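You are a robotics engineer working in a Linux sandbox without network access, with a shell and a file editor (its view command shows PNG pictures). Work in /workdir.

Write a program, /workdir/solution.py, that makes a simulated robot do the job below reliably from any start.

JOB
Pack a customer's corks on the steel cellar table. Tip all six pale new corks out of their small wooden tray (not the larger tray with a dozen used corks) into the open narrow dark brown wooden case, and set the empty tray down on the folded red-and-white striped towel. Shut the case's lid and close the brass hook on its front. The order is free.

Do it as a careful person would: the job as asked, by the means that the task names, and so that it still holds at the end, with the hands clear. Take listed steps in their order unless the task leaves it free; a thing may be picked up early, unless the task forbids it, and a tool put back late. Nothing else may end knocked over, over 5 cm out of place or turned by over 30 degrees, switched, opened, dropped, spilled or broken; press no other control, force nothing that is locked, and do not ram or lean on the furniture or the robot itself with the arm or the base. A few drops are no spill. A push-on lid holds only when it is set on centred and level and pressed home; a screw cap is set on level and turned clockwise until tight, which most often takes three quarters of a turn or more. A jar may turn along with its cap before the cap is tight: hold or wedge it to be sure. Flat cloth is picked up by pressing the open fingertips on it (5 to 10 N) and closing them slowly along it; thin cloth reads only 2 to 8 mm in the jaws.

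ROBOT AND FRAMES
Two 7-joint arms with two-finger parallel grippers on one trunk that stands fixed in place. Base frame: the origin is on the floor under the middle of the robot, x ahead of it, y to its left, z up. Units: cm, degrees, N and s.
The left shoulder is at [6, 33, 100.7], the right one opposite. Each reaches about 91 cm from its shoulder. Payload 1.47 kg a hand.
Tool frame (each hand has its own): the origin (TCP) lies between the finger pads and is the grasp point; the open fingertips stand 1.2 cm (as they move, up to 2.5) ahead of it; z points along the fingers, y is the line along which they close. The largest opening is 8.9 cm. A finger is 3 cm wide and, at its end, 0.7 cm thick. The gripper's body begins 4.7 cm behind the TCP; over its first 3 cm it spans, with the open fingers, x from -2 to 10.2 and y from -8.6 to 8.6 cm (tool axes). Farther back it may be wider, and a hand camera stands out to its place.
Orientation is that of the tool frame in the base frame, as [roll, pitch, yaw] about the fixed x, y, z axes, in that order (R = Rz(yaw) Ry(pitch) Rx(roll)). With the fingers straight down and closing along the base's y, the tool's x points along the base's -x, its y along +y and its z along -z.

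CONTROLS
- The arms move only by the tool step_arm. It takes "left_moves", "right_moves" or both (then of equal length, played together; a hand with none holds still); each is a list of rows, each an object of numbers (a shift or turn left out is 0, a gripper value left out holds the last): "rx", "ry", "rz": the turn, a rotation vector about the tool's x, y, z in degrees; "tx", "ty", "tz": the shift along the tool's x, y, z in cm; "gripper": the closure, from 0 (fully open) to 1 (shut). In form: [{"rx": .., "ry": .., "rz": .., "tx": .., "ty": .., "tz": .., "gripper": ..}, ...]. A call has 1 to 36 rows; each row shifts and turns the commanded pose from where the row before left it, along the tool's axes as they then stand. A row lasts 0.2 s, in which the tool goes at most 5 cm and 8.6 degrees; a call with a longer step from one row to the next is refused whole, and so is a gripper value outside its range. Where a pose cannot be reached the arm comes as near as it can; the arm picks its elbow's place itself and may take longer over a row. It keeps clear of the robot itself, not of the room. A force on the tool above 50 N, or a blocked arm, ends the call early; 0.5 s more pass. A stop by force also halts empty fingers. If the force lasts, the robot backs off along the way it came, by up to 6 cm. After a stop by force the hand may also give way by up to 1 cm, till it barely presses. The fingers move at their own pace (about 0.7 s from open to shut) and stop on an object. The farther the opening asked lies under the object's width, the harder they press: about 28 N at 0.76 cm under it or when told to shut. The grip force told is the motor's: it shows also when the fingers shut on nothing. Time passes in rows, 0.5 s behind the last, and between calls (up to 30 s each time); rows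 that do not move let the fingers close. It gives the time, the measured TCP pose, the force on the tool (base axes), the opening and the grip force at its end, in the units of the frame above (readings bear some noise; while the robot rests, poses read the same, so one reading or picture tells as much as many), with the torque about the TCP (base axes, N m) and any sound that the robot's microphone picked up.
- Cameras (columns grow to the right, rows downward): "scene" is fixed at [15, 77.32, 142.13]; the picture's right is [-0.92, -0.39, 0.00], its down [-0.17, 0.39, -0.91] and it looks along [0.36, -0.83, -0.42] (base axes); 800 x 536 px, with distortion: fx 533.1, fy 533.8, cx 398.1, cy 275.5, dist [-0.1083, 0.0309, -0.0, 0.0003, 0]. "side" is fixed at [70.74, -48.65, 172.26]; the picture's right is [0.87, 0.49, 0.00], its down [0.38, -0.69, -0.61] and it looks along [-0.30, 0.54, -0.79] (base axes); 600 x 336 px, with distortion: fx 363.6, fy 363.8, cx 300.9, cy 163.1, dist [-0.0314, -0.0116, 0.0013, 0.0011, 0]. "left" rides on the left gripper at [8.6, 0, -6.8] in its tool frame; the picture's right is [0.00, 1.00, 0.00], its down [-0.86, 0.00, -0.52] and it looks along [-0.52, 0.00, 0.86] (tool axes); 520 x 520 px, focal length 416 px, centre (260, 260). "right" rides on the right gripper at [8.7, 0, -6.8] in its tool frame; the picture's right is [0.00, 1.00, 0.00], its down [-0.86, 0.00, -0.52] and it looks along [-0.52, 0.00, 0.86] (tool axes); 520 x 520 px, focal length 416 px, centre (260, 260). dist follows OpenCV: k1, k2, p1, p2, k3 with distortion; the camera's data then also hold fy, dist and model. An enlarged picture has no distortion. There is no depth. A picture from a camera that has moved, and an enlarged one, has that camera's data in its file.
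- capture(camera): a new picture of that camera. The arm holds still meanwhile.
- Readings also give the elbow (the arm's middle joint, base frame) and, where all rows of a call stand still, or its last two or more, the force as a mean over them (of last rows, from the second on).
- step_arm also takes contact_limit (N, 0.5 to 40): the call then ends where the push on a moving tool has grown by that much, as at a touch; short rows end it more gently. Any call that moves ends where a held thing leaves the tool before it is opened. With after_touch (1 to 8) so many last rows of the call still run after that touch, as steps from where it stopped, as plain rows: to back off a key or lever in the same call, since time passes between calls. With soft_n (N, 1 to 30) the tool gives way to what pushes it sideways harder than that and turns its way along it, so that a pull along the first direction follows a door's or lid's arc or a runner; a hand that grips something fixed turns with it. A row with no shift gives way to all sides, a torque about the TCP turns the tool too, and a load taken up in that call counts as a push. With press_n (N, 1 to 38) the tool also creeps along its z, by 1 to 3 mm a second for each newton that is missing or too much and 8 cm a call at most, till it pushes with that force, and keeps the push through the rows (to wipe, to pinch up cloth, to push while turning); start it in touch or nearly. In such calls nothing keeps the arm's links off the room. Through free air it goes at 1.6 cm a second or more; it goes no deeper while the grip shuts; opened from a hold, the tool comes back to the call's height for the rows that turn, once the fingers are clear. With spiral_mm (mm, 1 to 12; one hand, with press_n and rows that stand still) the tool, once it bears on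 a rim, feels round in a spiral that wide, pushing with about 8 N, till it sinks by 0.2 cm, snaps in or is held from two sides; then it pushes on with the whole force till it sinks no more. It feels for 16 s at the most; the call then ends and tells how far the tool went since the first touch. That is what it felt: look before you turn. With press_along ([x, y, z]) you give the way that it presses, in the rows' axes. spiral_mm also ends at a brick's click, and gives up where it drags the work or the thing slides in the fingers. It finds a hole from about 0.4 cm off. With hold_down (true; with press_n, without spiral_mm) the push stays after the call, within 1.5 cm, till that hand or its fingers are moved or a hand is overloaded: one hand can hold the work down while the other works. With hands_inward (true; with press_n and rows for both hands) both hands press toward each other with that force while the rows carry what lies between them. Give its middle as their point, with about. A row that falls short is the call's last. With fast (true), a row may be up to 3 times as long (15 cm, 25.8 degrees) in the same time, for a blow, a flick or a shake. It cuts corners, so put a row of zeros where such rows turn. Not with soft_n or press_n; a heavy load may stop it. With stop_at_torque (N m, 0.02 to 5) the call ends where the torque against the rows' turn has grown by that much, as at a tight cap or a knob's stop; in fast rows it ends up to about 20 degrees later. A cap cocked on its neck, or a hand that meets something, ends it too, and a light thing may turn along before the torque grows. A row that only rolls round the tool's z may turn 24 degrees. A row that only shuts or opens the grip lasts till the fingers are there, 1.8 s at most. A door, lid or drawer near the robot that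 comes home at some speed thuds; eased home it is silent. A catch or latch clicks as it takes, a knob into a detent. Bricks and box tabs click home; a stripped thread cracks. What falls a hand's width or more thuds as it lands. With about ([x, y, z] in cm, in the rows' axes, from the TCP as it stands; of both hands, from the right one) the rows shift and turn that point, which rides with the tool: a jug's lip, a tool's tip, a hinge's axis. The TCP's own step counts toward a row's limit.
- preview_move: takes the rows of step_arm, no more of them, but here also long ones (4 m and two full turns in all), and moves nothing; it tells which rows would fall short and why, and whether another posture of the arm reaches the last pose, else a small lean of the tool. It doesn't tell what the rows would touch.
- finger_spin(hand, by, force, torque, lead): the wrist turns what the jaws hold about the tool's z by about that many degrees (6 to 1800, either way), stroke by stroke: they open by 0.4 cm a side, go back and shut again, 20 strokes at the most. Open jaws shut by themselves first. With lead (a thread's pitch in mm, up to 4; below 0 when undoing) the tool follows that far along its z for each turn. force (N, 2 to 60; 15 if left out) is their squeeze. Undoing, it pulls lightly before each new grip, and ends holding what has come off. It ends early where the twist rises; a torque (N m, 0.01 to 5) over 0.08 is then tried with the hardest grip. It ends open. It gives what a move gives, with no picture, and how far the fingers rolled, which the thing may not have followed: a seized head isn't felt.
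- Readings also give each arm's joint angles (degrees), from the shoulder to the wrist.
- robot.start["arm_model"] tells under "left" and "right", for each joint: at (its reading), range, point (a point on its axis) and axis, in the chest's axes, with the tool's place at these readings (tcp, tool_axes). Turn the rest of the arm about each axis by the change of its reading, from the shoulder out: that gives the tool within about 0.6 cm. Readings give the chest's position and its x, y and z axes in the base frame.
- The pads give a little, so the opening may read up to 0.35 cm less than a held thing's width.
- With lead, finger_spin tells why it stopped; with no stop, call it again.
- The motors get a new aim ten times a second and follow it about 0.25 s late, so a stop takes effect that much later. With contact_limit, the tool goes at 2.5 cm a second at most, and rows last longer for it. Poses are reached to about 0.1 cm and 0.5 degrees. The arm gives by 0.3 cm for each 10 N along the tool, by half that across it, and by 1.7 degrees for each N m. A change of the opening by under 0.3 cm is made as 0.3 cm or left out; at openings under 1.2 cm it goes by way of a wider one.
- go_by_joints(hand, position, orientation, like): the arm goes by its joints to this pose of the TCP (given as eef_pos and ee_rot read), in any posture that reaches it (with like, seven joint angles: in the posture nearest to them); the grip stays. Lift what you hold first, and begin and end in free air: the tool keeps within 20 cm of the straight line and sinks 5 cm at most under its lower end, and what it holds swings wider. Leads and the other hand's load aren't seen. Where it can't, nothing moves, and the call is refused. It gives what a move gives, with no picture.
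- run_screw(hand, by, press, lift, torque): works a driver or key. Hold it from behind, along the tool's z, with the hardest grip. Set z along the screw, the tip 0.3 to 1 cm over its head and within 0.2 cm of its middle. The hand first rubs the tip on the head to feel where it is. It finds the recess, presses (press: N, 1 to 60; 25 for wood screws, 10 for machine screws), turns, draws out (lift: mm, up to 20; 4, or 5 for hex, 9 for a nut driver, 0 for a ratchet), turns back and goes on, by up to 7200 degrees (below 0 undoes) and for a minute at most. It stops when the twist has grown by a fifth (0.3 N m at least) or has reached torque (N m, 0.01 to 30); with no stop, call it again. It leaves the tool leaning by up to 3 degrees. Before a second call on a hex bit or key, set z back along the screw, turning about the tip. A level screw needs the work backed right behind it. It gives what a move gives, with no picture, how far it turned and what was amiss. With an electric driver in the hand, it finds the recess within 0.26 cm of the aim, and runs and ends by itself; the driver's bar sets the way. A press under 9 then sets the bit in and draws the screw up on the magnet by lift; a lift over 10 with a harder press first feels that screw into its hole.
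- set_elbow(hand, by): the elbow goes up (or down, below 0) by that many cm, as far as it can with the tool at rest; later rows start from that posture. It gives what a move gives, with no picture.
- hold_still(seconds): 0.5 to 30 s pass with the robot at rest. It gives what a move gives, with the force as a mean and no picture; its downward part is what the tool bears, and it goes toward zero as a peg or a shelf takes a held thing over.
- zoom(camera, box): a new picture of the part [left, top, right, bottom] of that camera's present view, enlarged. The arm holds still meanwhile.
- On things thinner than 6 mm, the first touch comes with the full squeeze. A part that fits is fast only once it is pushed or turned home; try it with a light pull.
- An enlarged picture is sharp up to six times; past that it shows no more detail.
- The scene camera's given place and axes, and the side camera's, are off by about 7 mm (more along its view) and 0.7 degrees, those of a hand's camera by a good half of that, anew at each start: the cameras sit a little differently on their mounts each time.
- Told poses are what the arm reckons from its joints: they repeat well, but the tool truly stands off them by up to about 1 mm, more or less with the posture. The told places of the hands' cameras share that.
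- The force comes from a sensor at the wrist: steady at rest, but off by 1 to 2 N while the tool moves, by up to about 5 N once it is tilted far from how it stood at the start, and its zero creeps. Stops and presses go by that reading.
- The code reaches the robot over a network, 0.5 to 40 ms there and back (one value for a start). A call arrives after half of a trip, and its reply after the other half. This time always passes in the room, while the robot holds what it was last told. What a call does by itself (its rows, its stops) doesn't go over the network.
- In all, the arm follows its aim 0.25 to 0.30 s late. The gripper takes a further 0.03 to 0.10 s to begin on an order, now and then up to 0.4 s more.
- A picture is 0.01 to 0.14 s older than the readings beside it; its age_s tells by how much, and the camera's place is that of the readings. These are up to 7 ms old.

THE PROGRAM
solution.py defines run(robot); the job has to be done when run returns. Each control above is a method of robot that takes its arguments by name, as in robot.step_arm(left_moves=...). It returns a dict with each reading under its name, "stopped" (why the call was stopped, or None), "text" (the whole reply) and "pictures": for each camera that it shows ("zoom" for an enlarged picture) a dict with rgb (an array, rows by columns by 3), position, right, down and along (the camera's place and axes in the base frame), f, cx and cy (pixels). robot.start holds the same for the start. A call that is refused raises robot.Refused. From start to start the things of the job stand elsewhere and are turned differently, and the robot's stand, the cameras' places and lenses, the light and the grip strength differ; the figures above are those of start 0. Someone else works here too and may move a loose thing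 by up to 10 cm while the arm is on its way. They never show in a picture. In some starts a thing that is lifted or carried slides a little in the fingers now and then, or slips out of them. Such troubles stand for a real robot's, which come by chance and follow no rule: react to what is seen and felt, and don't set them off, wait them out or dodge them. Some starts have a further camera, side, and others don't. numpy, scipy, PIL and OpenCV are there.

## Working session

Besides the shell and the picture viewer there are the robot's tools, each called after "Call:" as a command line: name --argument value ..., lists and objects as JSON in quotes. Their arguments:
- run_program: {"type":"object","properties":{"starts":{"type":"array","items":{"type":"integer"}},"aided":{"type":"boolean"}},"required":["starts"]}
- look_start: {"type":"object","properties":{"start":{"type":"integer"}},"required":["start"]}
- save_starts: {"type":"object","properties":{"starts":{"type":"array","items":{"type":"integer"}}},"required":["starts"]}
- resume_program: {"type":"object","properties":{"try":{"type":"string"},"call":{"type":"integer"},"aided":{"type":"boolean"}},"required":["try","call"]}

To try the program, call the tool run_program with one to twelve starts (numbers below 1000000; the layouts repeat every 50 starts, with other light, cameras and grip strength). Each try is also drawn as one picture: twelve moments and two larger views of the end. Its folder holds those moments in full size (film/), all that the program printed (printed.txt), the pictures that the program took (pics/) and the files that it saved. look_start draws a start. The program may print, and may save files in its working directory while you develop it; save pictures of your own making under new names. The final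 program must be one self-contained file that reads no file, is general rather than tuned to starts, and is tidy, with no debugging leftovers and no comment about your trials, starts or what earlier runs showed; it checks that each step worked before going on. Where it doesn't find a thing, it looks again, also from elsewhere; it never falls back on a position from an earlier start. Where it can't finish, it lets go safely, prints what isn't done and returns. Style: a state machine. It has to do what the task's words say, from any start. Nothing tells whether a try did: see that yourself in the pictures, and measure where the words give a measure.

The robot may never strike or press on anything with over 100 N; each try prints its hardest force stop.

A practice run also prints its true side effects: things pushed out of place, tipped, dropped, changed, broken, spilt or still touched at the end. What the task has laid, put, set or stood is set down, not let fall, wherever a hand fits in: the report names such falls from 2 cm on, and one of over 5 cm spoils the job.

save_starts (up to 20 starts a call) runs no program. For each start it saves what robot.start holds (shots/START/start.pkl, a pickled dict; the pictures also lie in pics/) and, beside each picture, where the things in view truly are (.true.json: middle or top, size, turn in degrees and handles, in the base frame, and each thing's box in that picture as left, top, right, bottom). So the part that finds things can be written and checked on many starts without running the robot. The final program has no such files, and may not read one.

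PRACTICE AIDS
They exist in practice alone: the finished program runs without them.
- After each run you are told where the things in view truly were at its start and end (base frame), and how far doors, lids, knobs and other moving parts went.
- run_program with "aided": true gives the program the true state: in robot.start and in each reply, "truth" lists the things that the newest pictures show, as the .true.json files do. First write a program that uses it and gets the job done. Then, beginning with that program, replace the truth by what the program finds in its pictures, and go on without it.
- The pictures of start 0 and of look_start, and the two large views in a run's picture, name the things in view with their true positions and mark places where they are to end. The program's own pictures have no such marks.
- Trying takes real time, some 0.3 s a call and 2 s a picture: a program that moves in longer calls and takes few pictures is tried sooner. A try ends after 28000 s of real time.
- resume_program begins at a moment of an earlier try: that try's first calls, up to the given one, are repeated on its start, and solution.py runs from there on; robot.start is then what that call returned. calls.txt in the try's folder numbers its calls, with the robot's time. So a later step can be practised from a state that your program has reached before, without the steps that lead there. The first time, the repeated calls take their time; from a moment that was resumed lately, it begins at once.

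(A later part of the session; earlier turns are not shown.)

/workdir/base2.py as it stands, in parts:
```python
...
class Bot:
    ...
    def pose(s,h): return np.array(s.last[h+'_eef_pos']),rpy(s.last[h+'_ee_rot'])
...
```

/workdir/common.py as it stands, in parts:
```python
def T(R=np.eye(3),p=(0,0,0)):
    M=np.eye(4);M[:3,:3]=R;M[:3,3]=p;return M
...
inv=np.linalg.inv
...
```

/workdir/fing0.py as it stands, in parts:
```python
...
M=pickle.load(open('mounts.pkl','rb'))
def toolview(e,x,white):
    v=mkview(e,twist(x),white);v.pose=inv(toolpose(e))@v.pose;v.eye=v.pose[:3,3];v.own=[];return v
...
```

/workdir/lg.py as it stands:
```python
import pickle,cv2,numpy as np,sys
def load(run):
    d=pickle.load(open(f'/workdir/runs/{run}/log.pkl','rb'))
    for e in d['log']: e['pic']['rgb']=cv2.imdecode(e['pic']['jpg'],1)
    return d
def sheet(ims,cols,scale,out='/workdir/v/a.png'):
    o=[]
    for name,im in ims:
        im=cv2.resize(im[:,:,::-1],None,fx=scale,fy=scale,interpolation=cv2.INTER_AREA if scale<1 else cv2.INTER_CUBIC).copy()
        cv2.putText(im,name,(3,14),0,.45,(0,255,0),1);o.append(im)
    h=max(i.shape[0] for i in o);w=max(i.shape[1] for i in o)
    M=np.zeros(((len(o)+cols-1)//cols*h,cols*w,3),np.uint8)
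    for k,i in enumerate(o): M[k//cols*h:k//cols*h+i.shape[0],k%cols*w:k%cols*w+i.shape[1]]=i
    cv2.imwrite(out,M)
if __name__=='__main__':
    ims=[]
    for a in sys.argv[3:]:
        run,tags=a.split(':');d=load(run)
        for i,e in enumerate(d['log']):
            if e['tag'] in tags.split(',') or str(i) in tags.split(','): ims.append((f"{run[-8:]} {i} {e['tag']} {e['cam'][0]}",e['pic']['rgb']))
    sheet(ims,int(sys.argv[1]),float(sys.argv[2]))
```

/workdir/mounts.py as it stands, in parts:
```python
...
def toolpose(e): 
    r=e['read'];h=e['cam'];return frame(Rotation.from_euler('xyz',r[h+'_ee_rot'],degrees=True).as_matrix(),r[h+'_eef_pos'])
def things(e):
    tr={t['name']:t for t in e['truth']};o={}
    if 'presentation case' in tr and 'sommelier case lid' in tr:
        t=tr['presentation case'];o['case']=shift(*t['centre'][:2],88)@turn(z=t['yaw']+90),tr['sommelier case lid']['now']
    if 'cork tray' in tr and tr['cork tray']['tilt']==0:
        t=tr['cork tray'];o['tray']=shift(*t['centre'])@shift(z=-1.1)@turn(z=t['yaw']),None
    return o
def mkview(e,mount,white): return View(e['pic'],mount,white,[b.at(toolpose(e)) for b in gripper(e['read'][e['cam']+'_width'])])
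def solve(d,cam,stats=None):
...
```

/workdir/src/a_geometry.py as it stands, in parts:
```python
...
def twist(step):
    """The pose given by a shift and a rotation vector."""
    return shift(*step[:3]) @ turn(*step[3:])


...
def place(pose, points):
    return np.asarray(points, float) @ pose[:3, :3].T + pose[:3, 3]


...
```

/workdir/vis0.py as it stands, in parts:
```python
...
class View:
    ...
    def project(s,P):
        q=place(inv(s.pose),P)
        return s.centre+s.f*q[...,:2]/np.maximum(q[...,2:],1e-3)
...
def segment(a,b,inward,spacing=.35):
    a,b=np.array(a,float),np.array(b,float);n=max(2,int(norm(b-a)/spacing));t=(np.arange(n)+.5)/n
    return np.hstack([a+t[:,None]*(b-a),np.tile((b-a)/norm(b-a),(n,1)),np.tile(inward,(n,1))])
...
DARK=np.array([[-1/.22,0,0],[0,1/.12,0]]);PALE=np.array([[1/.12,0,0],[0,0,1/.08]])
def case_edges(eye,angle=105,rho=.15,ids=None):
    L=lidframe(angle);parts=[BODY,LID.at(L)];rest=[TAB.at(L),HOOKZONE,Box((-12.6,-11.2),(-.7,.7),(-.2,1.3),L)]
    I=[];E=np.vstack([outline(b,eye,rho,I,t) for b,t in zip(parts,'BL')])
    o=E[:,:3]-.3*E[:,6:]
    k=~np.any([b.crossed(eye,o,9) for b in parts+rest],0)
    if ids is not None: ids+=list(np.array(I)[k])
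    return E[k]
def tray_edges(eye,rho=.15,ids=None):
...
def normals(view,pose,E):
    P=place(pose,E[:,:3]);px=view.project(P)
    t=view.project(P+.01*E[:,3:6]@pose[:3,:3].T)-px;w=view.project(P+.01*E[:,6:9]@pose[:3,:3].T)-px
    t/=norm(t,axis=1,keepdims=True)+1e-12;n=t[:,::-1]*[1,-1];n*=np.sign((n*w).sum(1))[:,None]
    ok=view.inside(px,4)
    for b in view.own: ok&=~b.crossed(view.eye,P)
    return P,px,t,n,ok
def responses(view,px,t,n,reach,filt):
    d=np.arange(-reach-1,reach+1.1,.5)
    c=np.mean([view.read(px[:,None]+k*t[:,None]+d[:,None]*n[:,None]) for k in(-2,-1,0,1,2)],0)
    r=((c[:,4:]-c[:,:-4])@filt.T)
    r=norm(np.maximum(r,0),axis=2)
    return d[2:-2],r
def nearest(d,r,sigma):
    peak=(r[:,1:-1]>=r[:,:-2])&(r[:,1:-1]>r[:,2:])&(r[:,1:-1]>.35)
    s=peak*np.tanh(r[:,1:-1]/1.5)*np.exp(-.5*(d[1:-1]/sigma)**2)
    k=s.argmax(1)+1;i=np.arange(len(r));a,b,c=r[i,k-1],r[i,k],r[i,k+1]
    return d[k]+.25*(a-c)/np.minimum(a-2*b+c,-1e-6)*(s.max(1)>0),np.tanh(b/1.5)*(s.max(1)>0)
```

```bash
cd /workdir && python3 - <<'E'
import lg
d=lg.load('012_start4')
for i,e in enumerate(d['log']): print(i,e['tag'],e['cam'],e['t'],e['read'][e['cam']+'_eef_pos'],e['read'][e['cam']+'_width'])
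print(d['log'][0]['truth'][:3]); print(d['log'][0]['pic'].keys())
E
python3 lg.py 4 0.7 012_start9:survey,survey_shut,above,near,close,gripped,lifted,over,rested,take_far,take_near,taken,watch
```

```text
0 start right 0.0 [27.07, -17.23, 130.42] 8.88
1 start left 0.0 [30.83, 8.85, 126.73] 8.88
2 survey left 1.5 [41.96, 16.0, 120.05] 8.88
3 survey_shut left 2.9 [41.97, 16.03, 119.99] 0.0
4 survey right 4.5 [41.96, -20.05, 120.0] 8.88
5 survey_shut right 5.9 [42.0, -19.98, 120.05] 0.0
6 above right 8.9 [56.0, -32.77, 111.1] 1.58
7 near right 9.9 [55.94, -32.76, 104.2] 1.58
8 close right 11.1 [53.0, -32.76, 96.15] 1.58
9 gripped right 14.9 [53.02, -32.81, 91.17] 0.59
10 lifted right 17.1 [53.01, -31.28, 101.71] 0.59
11 over right 20.5 [55.57, -15.77, 101.6] 0.59
12 rested right 22.9 [55.54, -15.82, 98.66] 0.59
13 released right 23.9 [55.54, -15.82, 98.67] 1.58
14 regrip0 right 25.1 [55.47, -15.82, 104.6] 1.58
15 regrip1 right 28.1 [61.74, -17.7, 110.65] 1.58
16 regripped right 32.8 [61.66, -20.68, 98.58] 0.59
17 take_far left 36.2 [57.96, -1.2, 109.03] 1.58
18 take_near left 37.8 [55.57, -5.71, 100.61] 1.58
19 taken left 41.9 [55.41, -9.17, 98.75] 0.59
20 watch right 47.9 [55.39, -21.02, 115.97] 8.88
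21 pour15 right 49.9 [55.41, -21.03, 115.97] 8.88
22 pour15 left 49.9 [49.41, -3.55, 102.78] 0.59
23 pour60 left 54.1 [55.99, -2.51, 108.9] 0.59
24 pour115 left 59.1 [65.88, 3.21, 108.23] 0.59
25 pour115 right 59.1 [55.42, -21.02, 115.97] 8.88
26 poured right 63.6 [55.41, -21.02, 115.97] 8.88
27 poured left 63.6 [54.19, 3.23, 102.35] 0.59
28 over_towel left 65.7 [57.16, 19.23, 99.02] 0.59
29 low_towel left 68.8 [57.13, 19.18, 93.02] 0.59
30 placed left 72.4 [57.2, 23.6, 107.35] 8.88
31 count right 73.6 [58.44, -10.1, 114.01] 8.88
32 lid_near right 76.2 [65.46, -14.38, 114.05] 8.48
33 lid_shut right 91.7 [53.34, -14.51, 106.1] 3.2
34 hook_far right 94.7 [51.7, -1.82, 107.37] 0.0
35 hook_near right 96.5 [51.58, -2.94, 96.3] 0.0
36 hooked right 105.4 [49.71, -5.25, 101.25] 0.0
37 end right 106.6 [48.61, -5.14, 108.36] 8.88
[{'name': 'cork tray', 'centre': [59.2, -30.5, 89.1], 'size': [15.0, 13.0, 2.2], 'yaw': 90.0, 'tilt': 0, 'foot_top_z': [88.0, 90.2]}, {'name': 'presentation case', 'centre': [63.4, -7.0, 91.7], 'size': [25.0, 11.0, 7.5], 'yaw': -90.0, 'tilt': 0, 'foot_top_z': [88.0, 95.5]}, {'name': 'new cork', 'centre': [62.0, -35.0, 90.8], 'size': [2.4, 2.3, 4.4], 'yaw': 40.0, 'tilt': 0, 'foot_top_z': [88.6, 93.0]}]
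dict_keys(['position', 'right', 'down', 'along', 'f', 'cx', 'cy', 'age_s', 'jpg', 'rgb'])
```

View /workdir/v/a.png

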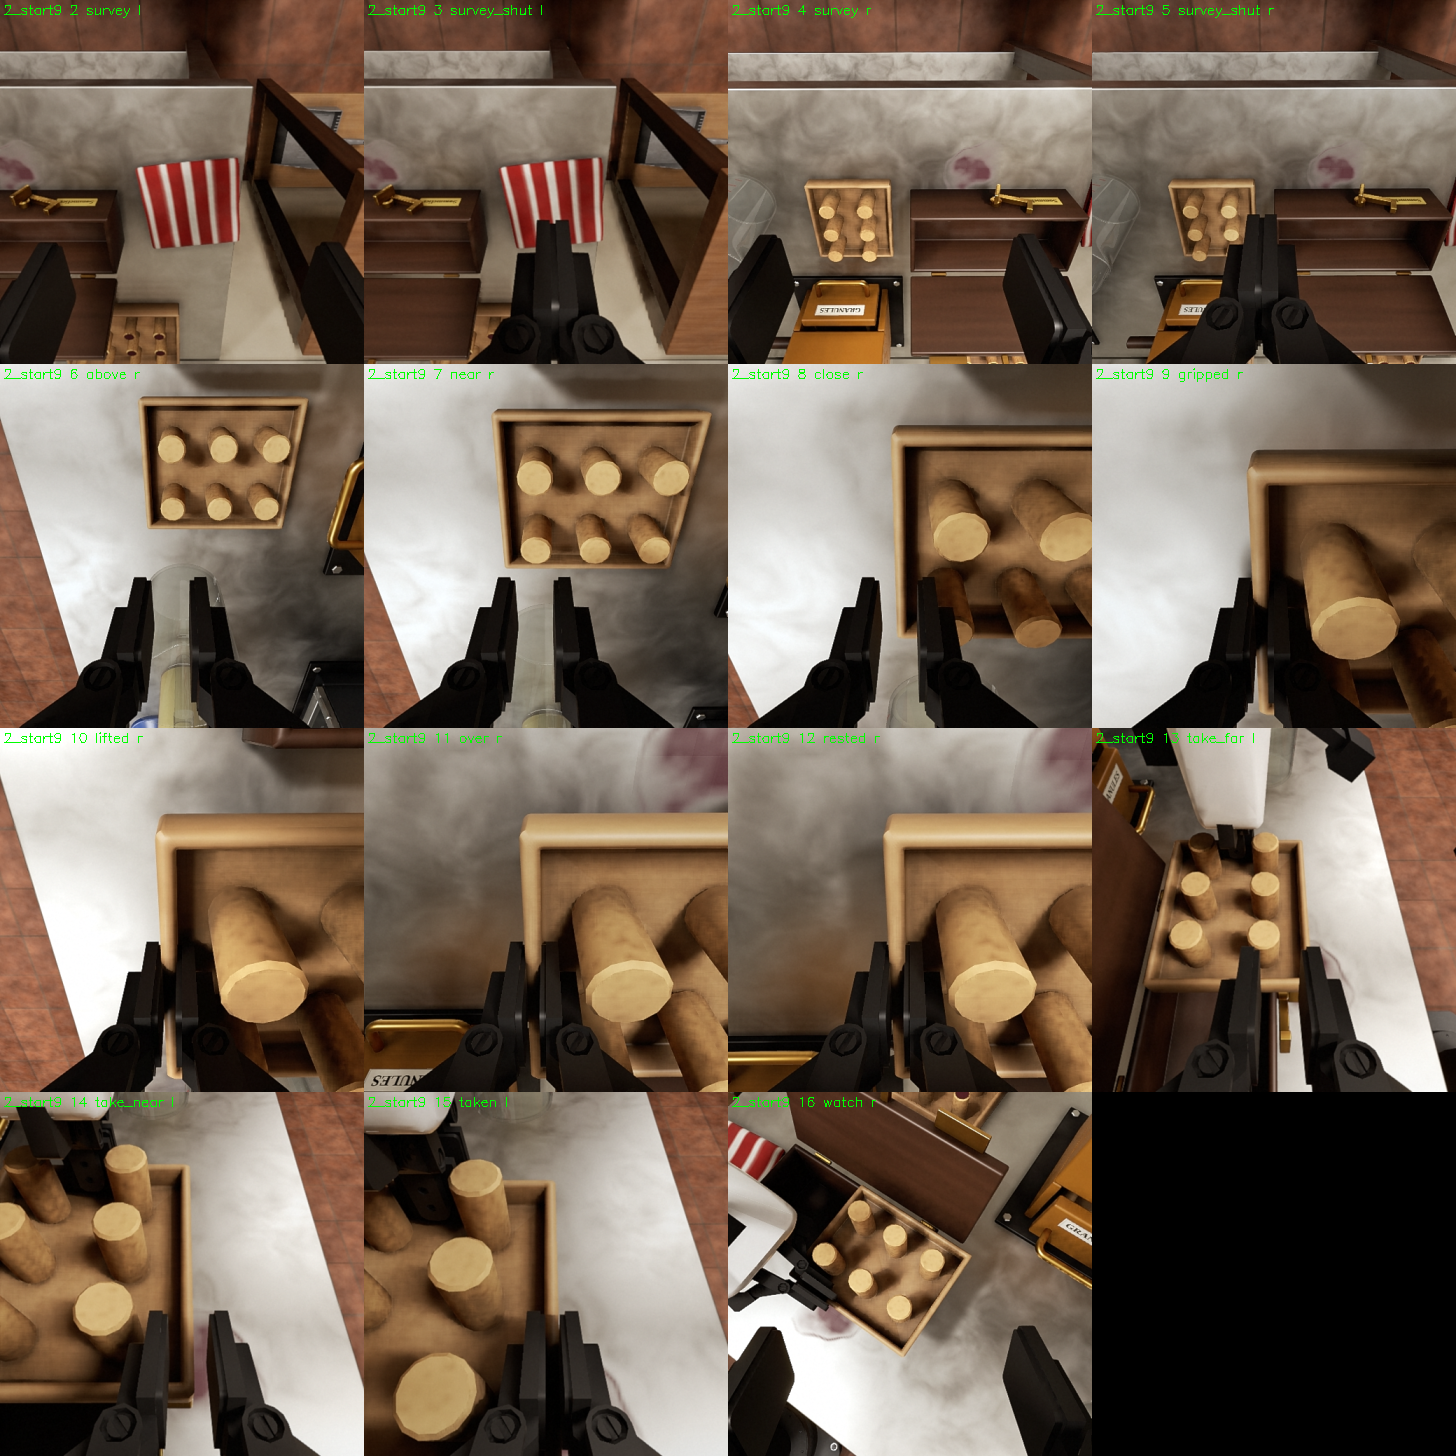

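```bash
cd /workdir && cat > fing1.py <<'E'
from fing0 import *
d=lg.load('012_start4');e=[e for e in d['log'] if e['tag']=='survey' and e['cam']=='right'][0]
v=toolview(e,*M['012_start4','right'])
def back(px,k,val):
    r=v.pose[:3,:3]@np.r_[(np.array(px)-v.centre)/v.f,1];return v.eye+r*(val-v.eye[k])/r[k]
for px,k,val in [((12,394),0,1.6),((45,343.5),0,1.6),((67,343),0,1.6),((76.5,349.5),1,-4.44),((94,405),1,-4.44),((96.5,420),1,-4.44),((93,436),1,-4.44),((60,519),1,-4.44)]:
    print(px,np.round(back(px,k,val),2))
ims=[]
for run in('012_start4','012_start9','012_start17','011_start5'):
    d=lg.load(run)
    for e in d['log']:
        if e['tag']=='survey' and e['cam']=='right':
            im=(255*(e['pic']['rgb']/255)**.6).astype(np.uint8)
            ims.append((run,im[320:,:130]));ims.append((run,im[320:,-130:][:,::-1]))
lg.sheet(ims,4,3)
E
python3 fing1.py
```

```text
(12, 394) [ 1.6  -5.08 -0.76]
(45, 343.5) [ 1.6  -5.06  0.79]
(67, 343) [ 1.6  -4.54  0.81]
(76.5, 349.5) [ 1.25 -4.44  0.97]
(94, 405) [-0.9  -4.44  1.04]
(96.5, 420) [-1.43 -4.44  0.95]
(93, 436) [-1.6  -4.44  0.56]
(60, 519) [-1.56 -4.44 -1.66]
```

View /workdir/v/a.png

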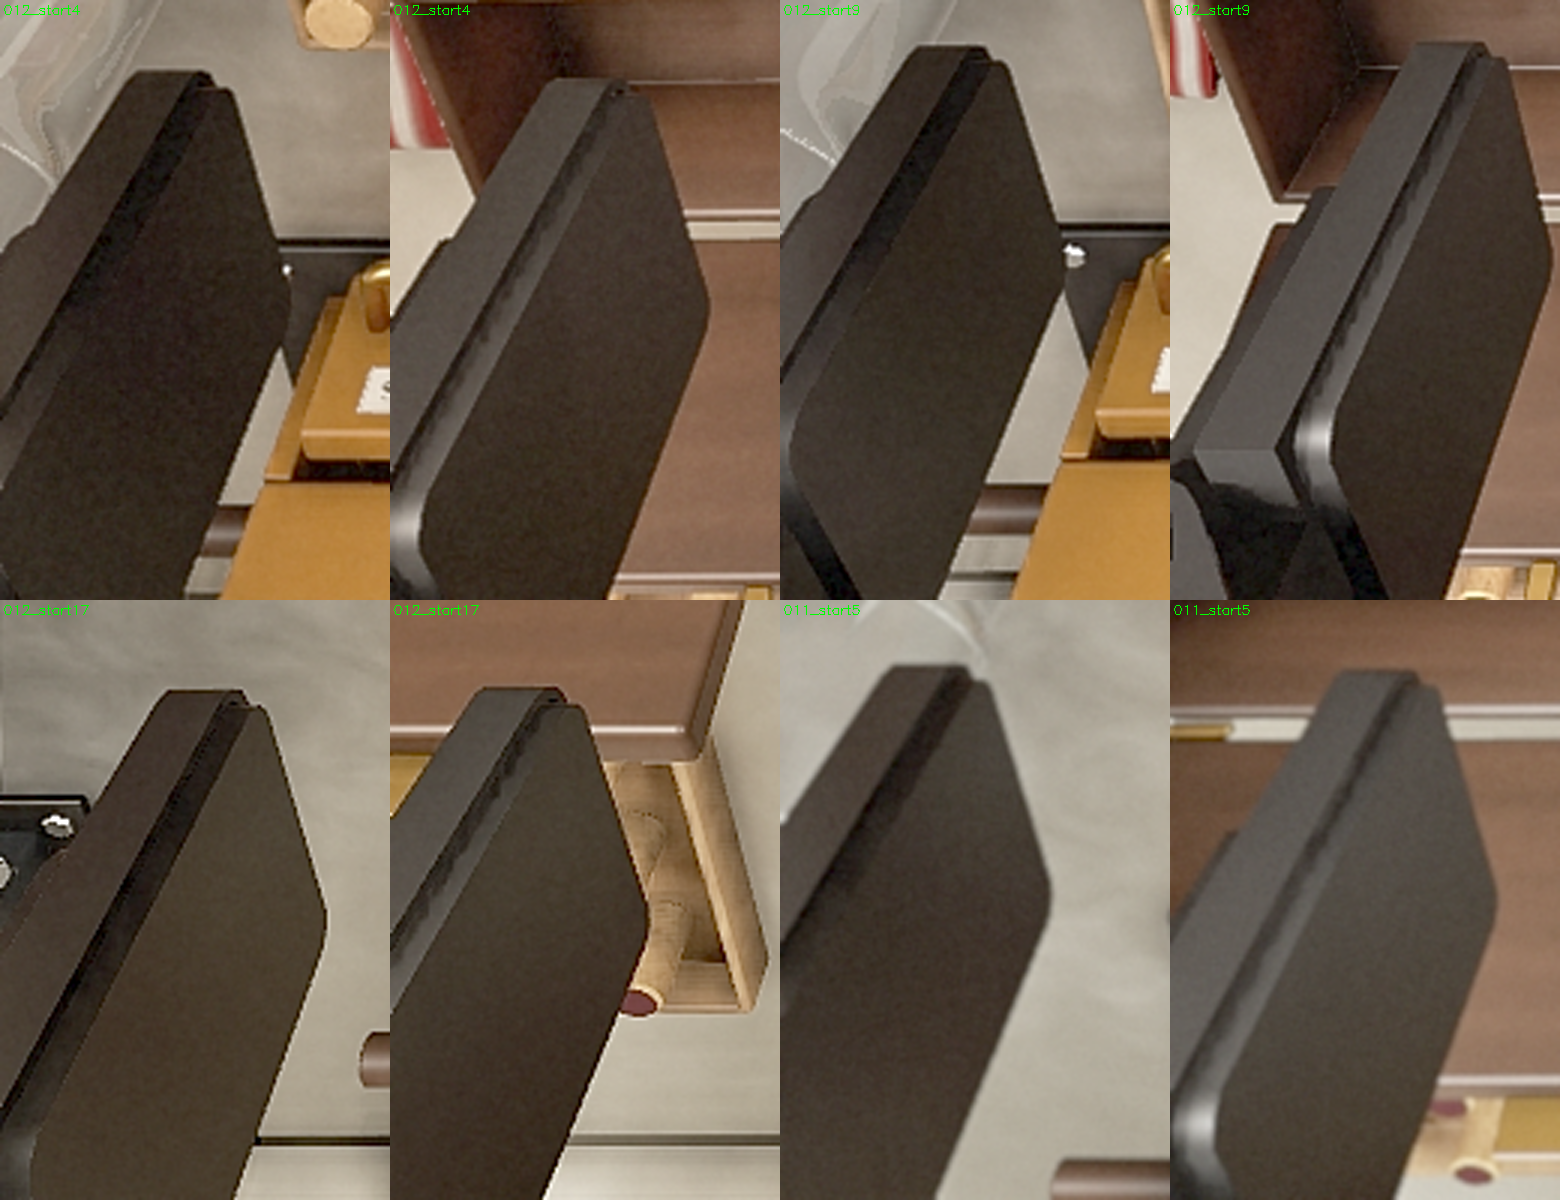

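```bash
cd /workdir && cat > fing2.py <<'E'
from fing0 import *
d=lg.load('012_start4');e=[e for e in d['log'] if e['tag']=='survey_shut' and e['cam']=='right'][0]
v=toolview(e,*M['012_start4','right'])
def back(px,k,val):
    r=v.pose[:3,:3]@np.r_[(np.array(px)-v.centre)/v.f,1];return v.eye+r*(val-v.eye[k])/r[k]
for px,k,val in [((278.5,313.7),0,1.6),((260.5,313.7),0,1.6),((282.3,360),0,1.6),((305.5,361),0,1.),((317,445),0,1.),((349,489),0,1.3),((380,514),0,1.3)]:
    print(px,np.round(back(px,k,val),2))
print(np.round(inv(toolpose(e))@mkview(e,np.eye(4),np.ones(3)).pose,3))
ims=[]
for run in('012_start4','012_start9','012_start17','011_start5'):
    d=lg.load(run)
    for e in d['log']:
        if e['tag']=='survey_shut' and e['cam']=='right':
            im=(255*(e['pic']['rgb']/255)**.6).astype(np.uint8)
            ims.append((run,im[290:,120:400]))
lg.sheet(ims,2,2)
E
python3 fing2.py
```

```text
(278.5, 313.7) [1.6  0.68 2.01]
(260.5, 313.7) [1.6 0.2 2. ]
(282.3, 360) [1.6  0.7  0.27]
(305.5, 361) [1.   1.34 0.86]
(317, 445) [ 1.    1.34 -1.52]
(349, 489) [ 1.3   1.75 -2.6 ]
(380, 514) [ 1.3   2.19 -3.03]
[[-0.000e+00 -8.570e-01 -5.160e-01  8.612e+00]
 [ 1.000e+00 -1.000e-03  1.000e-03  6.300e-02]
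 [-1.000e-03 -5.160e-01  8.570e-01 -6.795e+00]
 [ 0.000e+00  0.000e+00  0.000e+00  1.000e+00]]
```

View /workdir/v/a.png

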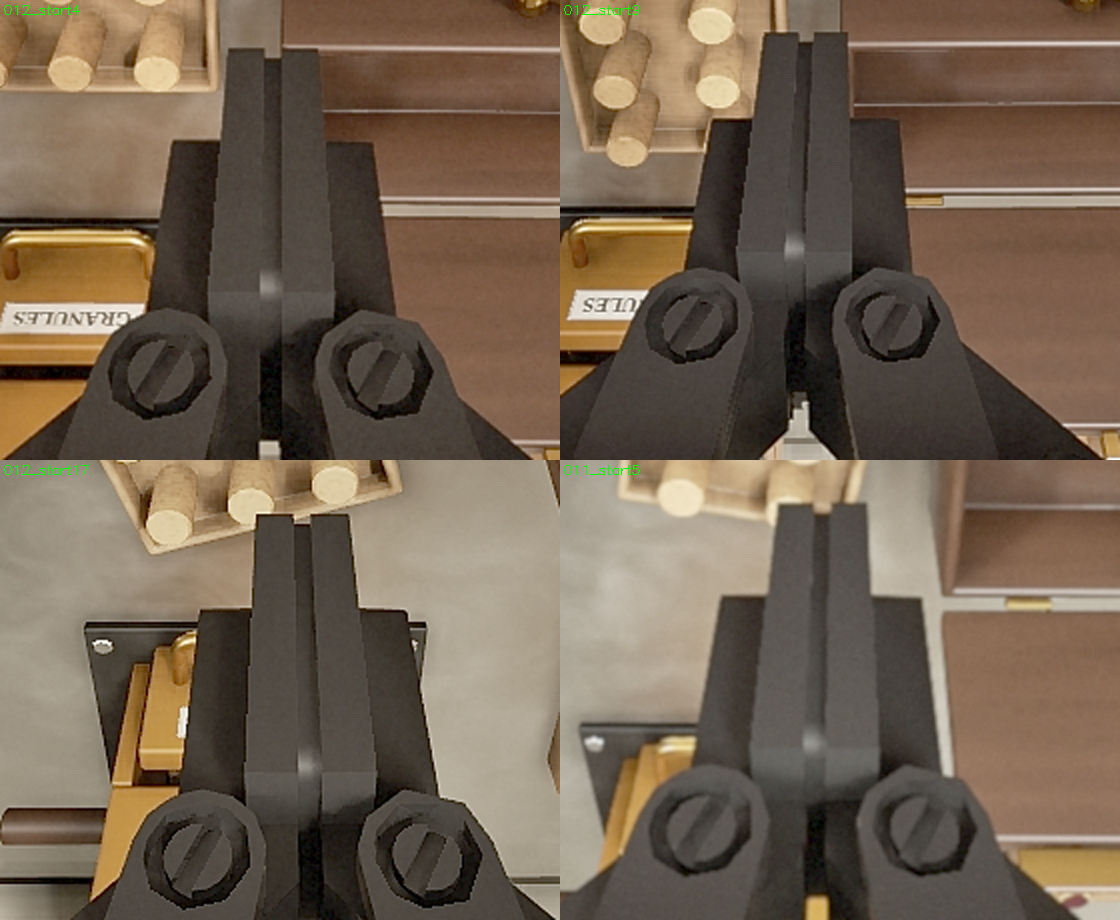

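```bash
cd /workdir && cat > fing3.py <<'E'
from mounts import *
M=pickle.load(open('mounts.pkl','rb'))
SEG=[('o',(1.6,5.07,-.7),(1.6,5.07,.6),-Y),('o',(1.4,4.62,1.02),(1.4,5.0,1.02),-Z),('o',(1.1,4.44,.97),(-.9,4.44,1.04),-Z),('o',(-1.6,4.44,.45),(-1.56,4.44,-1.5),X),
('s',(1.4,.25,2.25),(1.4,.63,2.25),-Z),('s',(1.6,.69,1.8),(1.6,.69,.45),-Y),('s',(1,.85,.86),(1,1.28,.86),-Z),('s',(1,1.34,.7),(1,1.34,-1.3),-Y)]
SEG=[(k,np.array(a,float),np.array(b,float),n) for k,a,b,n in SEG]
BLACK=np.array([[-1/.25,0,0],[0,-1/.2,0]])
def fedges(kind):
    E=[];I=[]
    for i,(k,a,b,n) in enumerate(SEG):
        if k!=kind: continue
        for s in(1,-1):
            m=np.array([1,s,1]);e=segment(a*m,b*m,n*m,.06);E.append(e);I+=[(i,(j+.5)/len(e)) for j in range(len(e))]
    return np.vstack(E),np.array(I)
def jac(v,P0,x,P,px,n):
    J=[]
    for k in range(6):
        keep=v.pose;v.pose=P0@twist(x+np.eye(6)[k]*.01);J.append(((v.project(P)-px)*n).sum(1)/.01);v.pose=keep
    return np.array(J).T
data={}
for run in sorted(glob.glob('runs/01[12]_*')):
    run=os.path.basename(run);d=lg.load(run)
    for cam in('right','left'):
        es=[e for e in d['log'] if e['cam']==cam and e['tag'] in('start','survey','survey_shut','above','near','close','count','placed','end','hook_far','take_far','lid_shut')]
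        vs=[mkview(e,np.eye(4),M[run,cam][1]) for e in es]
        for e in es: e['pic']=None
        for v in vs: v.rgb=np.broadcast_to(0,v.rgb.shape)
        data[run,cam]=[(e,v,v.pose.copy()) for e,v in zip(es,vs)]
keys=list(data);x={k:M[k][0].copy() for k in keys};NS=2*len(SEG)
for it,reach in enumerate((14,10,7,5,4,3,2.5,2,2,2,2)):
    A=np.zeros((6*len(keys)+NS,)*2);b=np.zeros(len(A));res=[]
    for r,key in enumerate(keys):
        sl=np.arange(6*r,6*r+6);Pr=np.diag(1/np.array([.4]*3+[.5]*3)**2);A[np.ix_(sl,sl)]+=Pr;b[sl]-=Pr@x[key]
        for e,v,P0 in data[key]:
            v.pose=P0@twist(x[key]);v.eye=v.pose[:3,3]
            for name,(pose,a) in things(e).items():
                eye=place(inv(pose),v.eye);E=case_edges(eye,a) if name=='case' else tray_edges(eye)
                P,px,t,n,ok=normals(v,pose,E)
                if ok.sum()<5: continue
                P,px,t,n=P[ok],px[ok],t[ok],n[ok]
                off,w=nearest(*responses(v,px,t,n,6,DARK if name=='case' else PALE),3)
                J=jac(v,P0,x[key],P,px,n);sc=np.maximum(1,.1*v.f/norm(P-v.eye,axis=1));w2=w/(1+(off/sc)**2)/sc**2*.05
                A[np.ix_(sl,sl)]+=J.T@(J*w2[:,None]);b[sl]+=J.T@(w2*off)
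            if e['tag'] in('start','survey','survey_shut'):
                E,I=fedges('s' if e['tag']=='survey_shut' else 'o');own=v.own;v.own=[]
                P,px,t,n,ok=normals(v,toolpose(e),E);v.own=own
                W=E[:,6:]@toolpose(e)[:3,:3].T
                P,px,t,n,I,W=P[ok],px[ok],t[ok],n[ok],I[ok],W[ok]
                off,w=nearest(*responses(v,px,t,n,int(reach*1.6)+1,BLACK),reach)
                J=np.zeros((len(P),6+NS));J[:,:6]=jac(v,P0,x[key],P,px,n);g=((v.project(P+.01*W)-px)*n).sum(1)/.01
                i=np.arange(len(P));J[i,6+2*I[:,0].astype(int)]=g*(1-I[:,1]);J[i,7+2*I[:,0].astype(int)]=g*I[:,1]
                sc=reach/3;w2=w/(1+(off/sc)**2)/sc**2*.1;s2=np.r_[sl,6*len(keys)+np.arange(NS)]
                A[np.ix_(s2,s2)]+=J.T@(J*w2[:,None]);b[s2]+=J.T@(w2*off);res+=list(np.c_[I[:,0],off,w])
    s=np.linalg.solve(A+1e-6*np.eye(len(A)),b)
    for r,key in enumerate(keys): x[key]+=s[6*r:6*r+6]
    for i,(k,a,c,n) in enumerate(SEG): a+=n*s[6*len(keys)+2*i];c+=n*s[6*len(keys)+2*i+1]
res=np.array(res)
for i,(k,a,c,n) in enumerate(SEG):
    q=res[res[:,0]==i];print(k,np.round(a,3),np.round(c,3),'found %.2f mad %.2f'%((q[:,2]>.3).mean(),np.median(abs(q[:,1]))))
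Xs=np.array([x[k] for k in keys]);print(np.round(Xs.mean(0),2),np.round(Xs.std(0),2),np.round(np.abs(Xs).max(0),2))
print(np.round(np.array([x[k]-M[k][0] for k in keys]).std(0),2))
pickle.dump({k:(x[k],M[k][1]) for k in keys},open('mounts2.pkl','wb'))
E
time python3 fing3.py
```

```text
o [ 1.6    5.169 -0.7  ] [1.6   5.167 0.6  ] found 0.92 mad 0.53
o [1.4   4.62  1.055] [1.4   5.    1.086] found 0.93 mad 0.51
o [1.1   4.44  0.915] [-0.9    4.44   0.897] found 0.91 mad 0.50
o [-1.354  4.44   0.45 ] [-1.358  4.44  -1.5  ] found 0.92 mad 0.46
s [1.4   0.25  2.302] [1.4   0.63  2.301] found 0.93 mad 0.51
s [1.6   0.595 1.8  ] [1.6   0.597 0.45 ] found 0.92 mad 0.43
s [1.   0.85 0.94] [1.    1.28  0.925] found 0.95 mad 0.39
s [1.    1.262 0.7  ] [ 1.     1.267 -1.3  ] found 0.90 mad 0.38
[ 0.    0.   -0.09  0.1   0.04  0.03] [0.3  0.25 0.41 0.25 0.32 0.26] [0.72 0.52 1.01 0.56 0.66 0.63]
[0.16 0.21 0.15 0.28 0.21 0.15]
real	0m35.380s
user	0m34.231s
sys	0m1.209s
```

```bash
cd /workdir && cat >> fing3.py <<'E'
pickle.dump(SEG,open('seg.pkl','wb'))
ims=[]
for run,cam in(('012_start4','right'),('012_start9','left'),('012_start17','right'),('011_start5','right')):
    for e in lg.load(run)['log']:
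        if e['cam']==cam and e['tag'] in('survey','survey_shut'):
            v=mkview(e,twist(x[run,cam]),np.ones(3));E,I=fedges('s' if e['tag']=='survey_shut' else 'o')
            im=cv2.resize((255*(e['pic']['rgb']/255)**.6).astype(np.uint8),None,fx=3,fy=3,interpolation=cv2.INTER_CUBIC)
            for p in (v.project(place(toolpose(e),E[:,:3]))+.5)*3-.5: cv2.circle(im,tuple(np.round(p).astype(int).tolist()),1,(0,255,0),-1)
            ims.append((run,im[900:,:420] if e['tag']=='survey' else im[900:,570:990]))
lg.sheet(ims,4,1.0001)
E
python3 fing3.py >/dev/null
```

```text
(no output)
```

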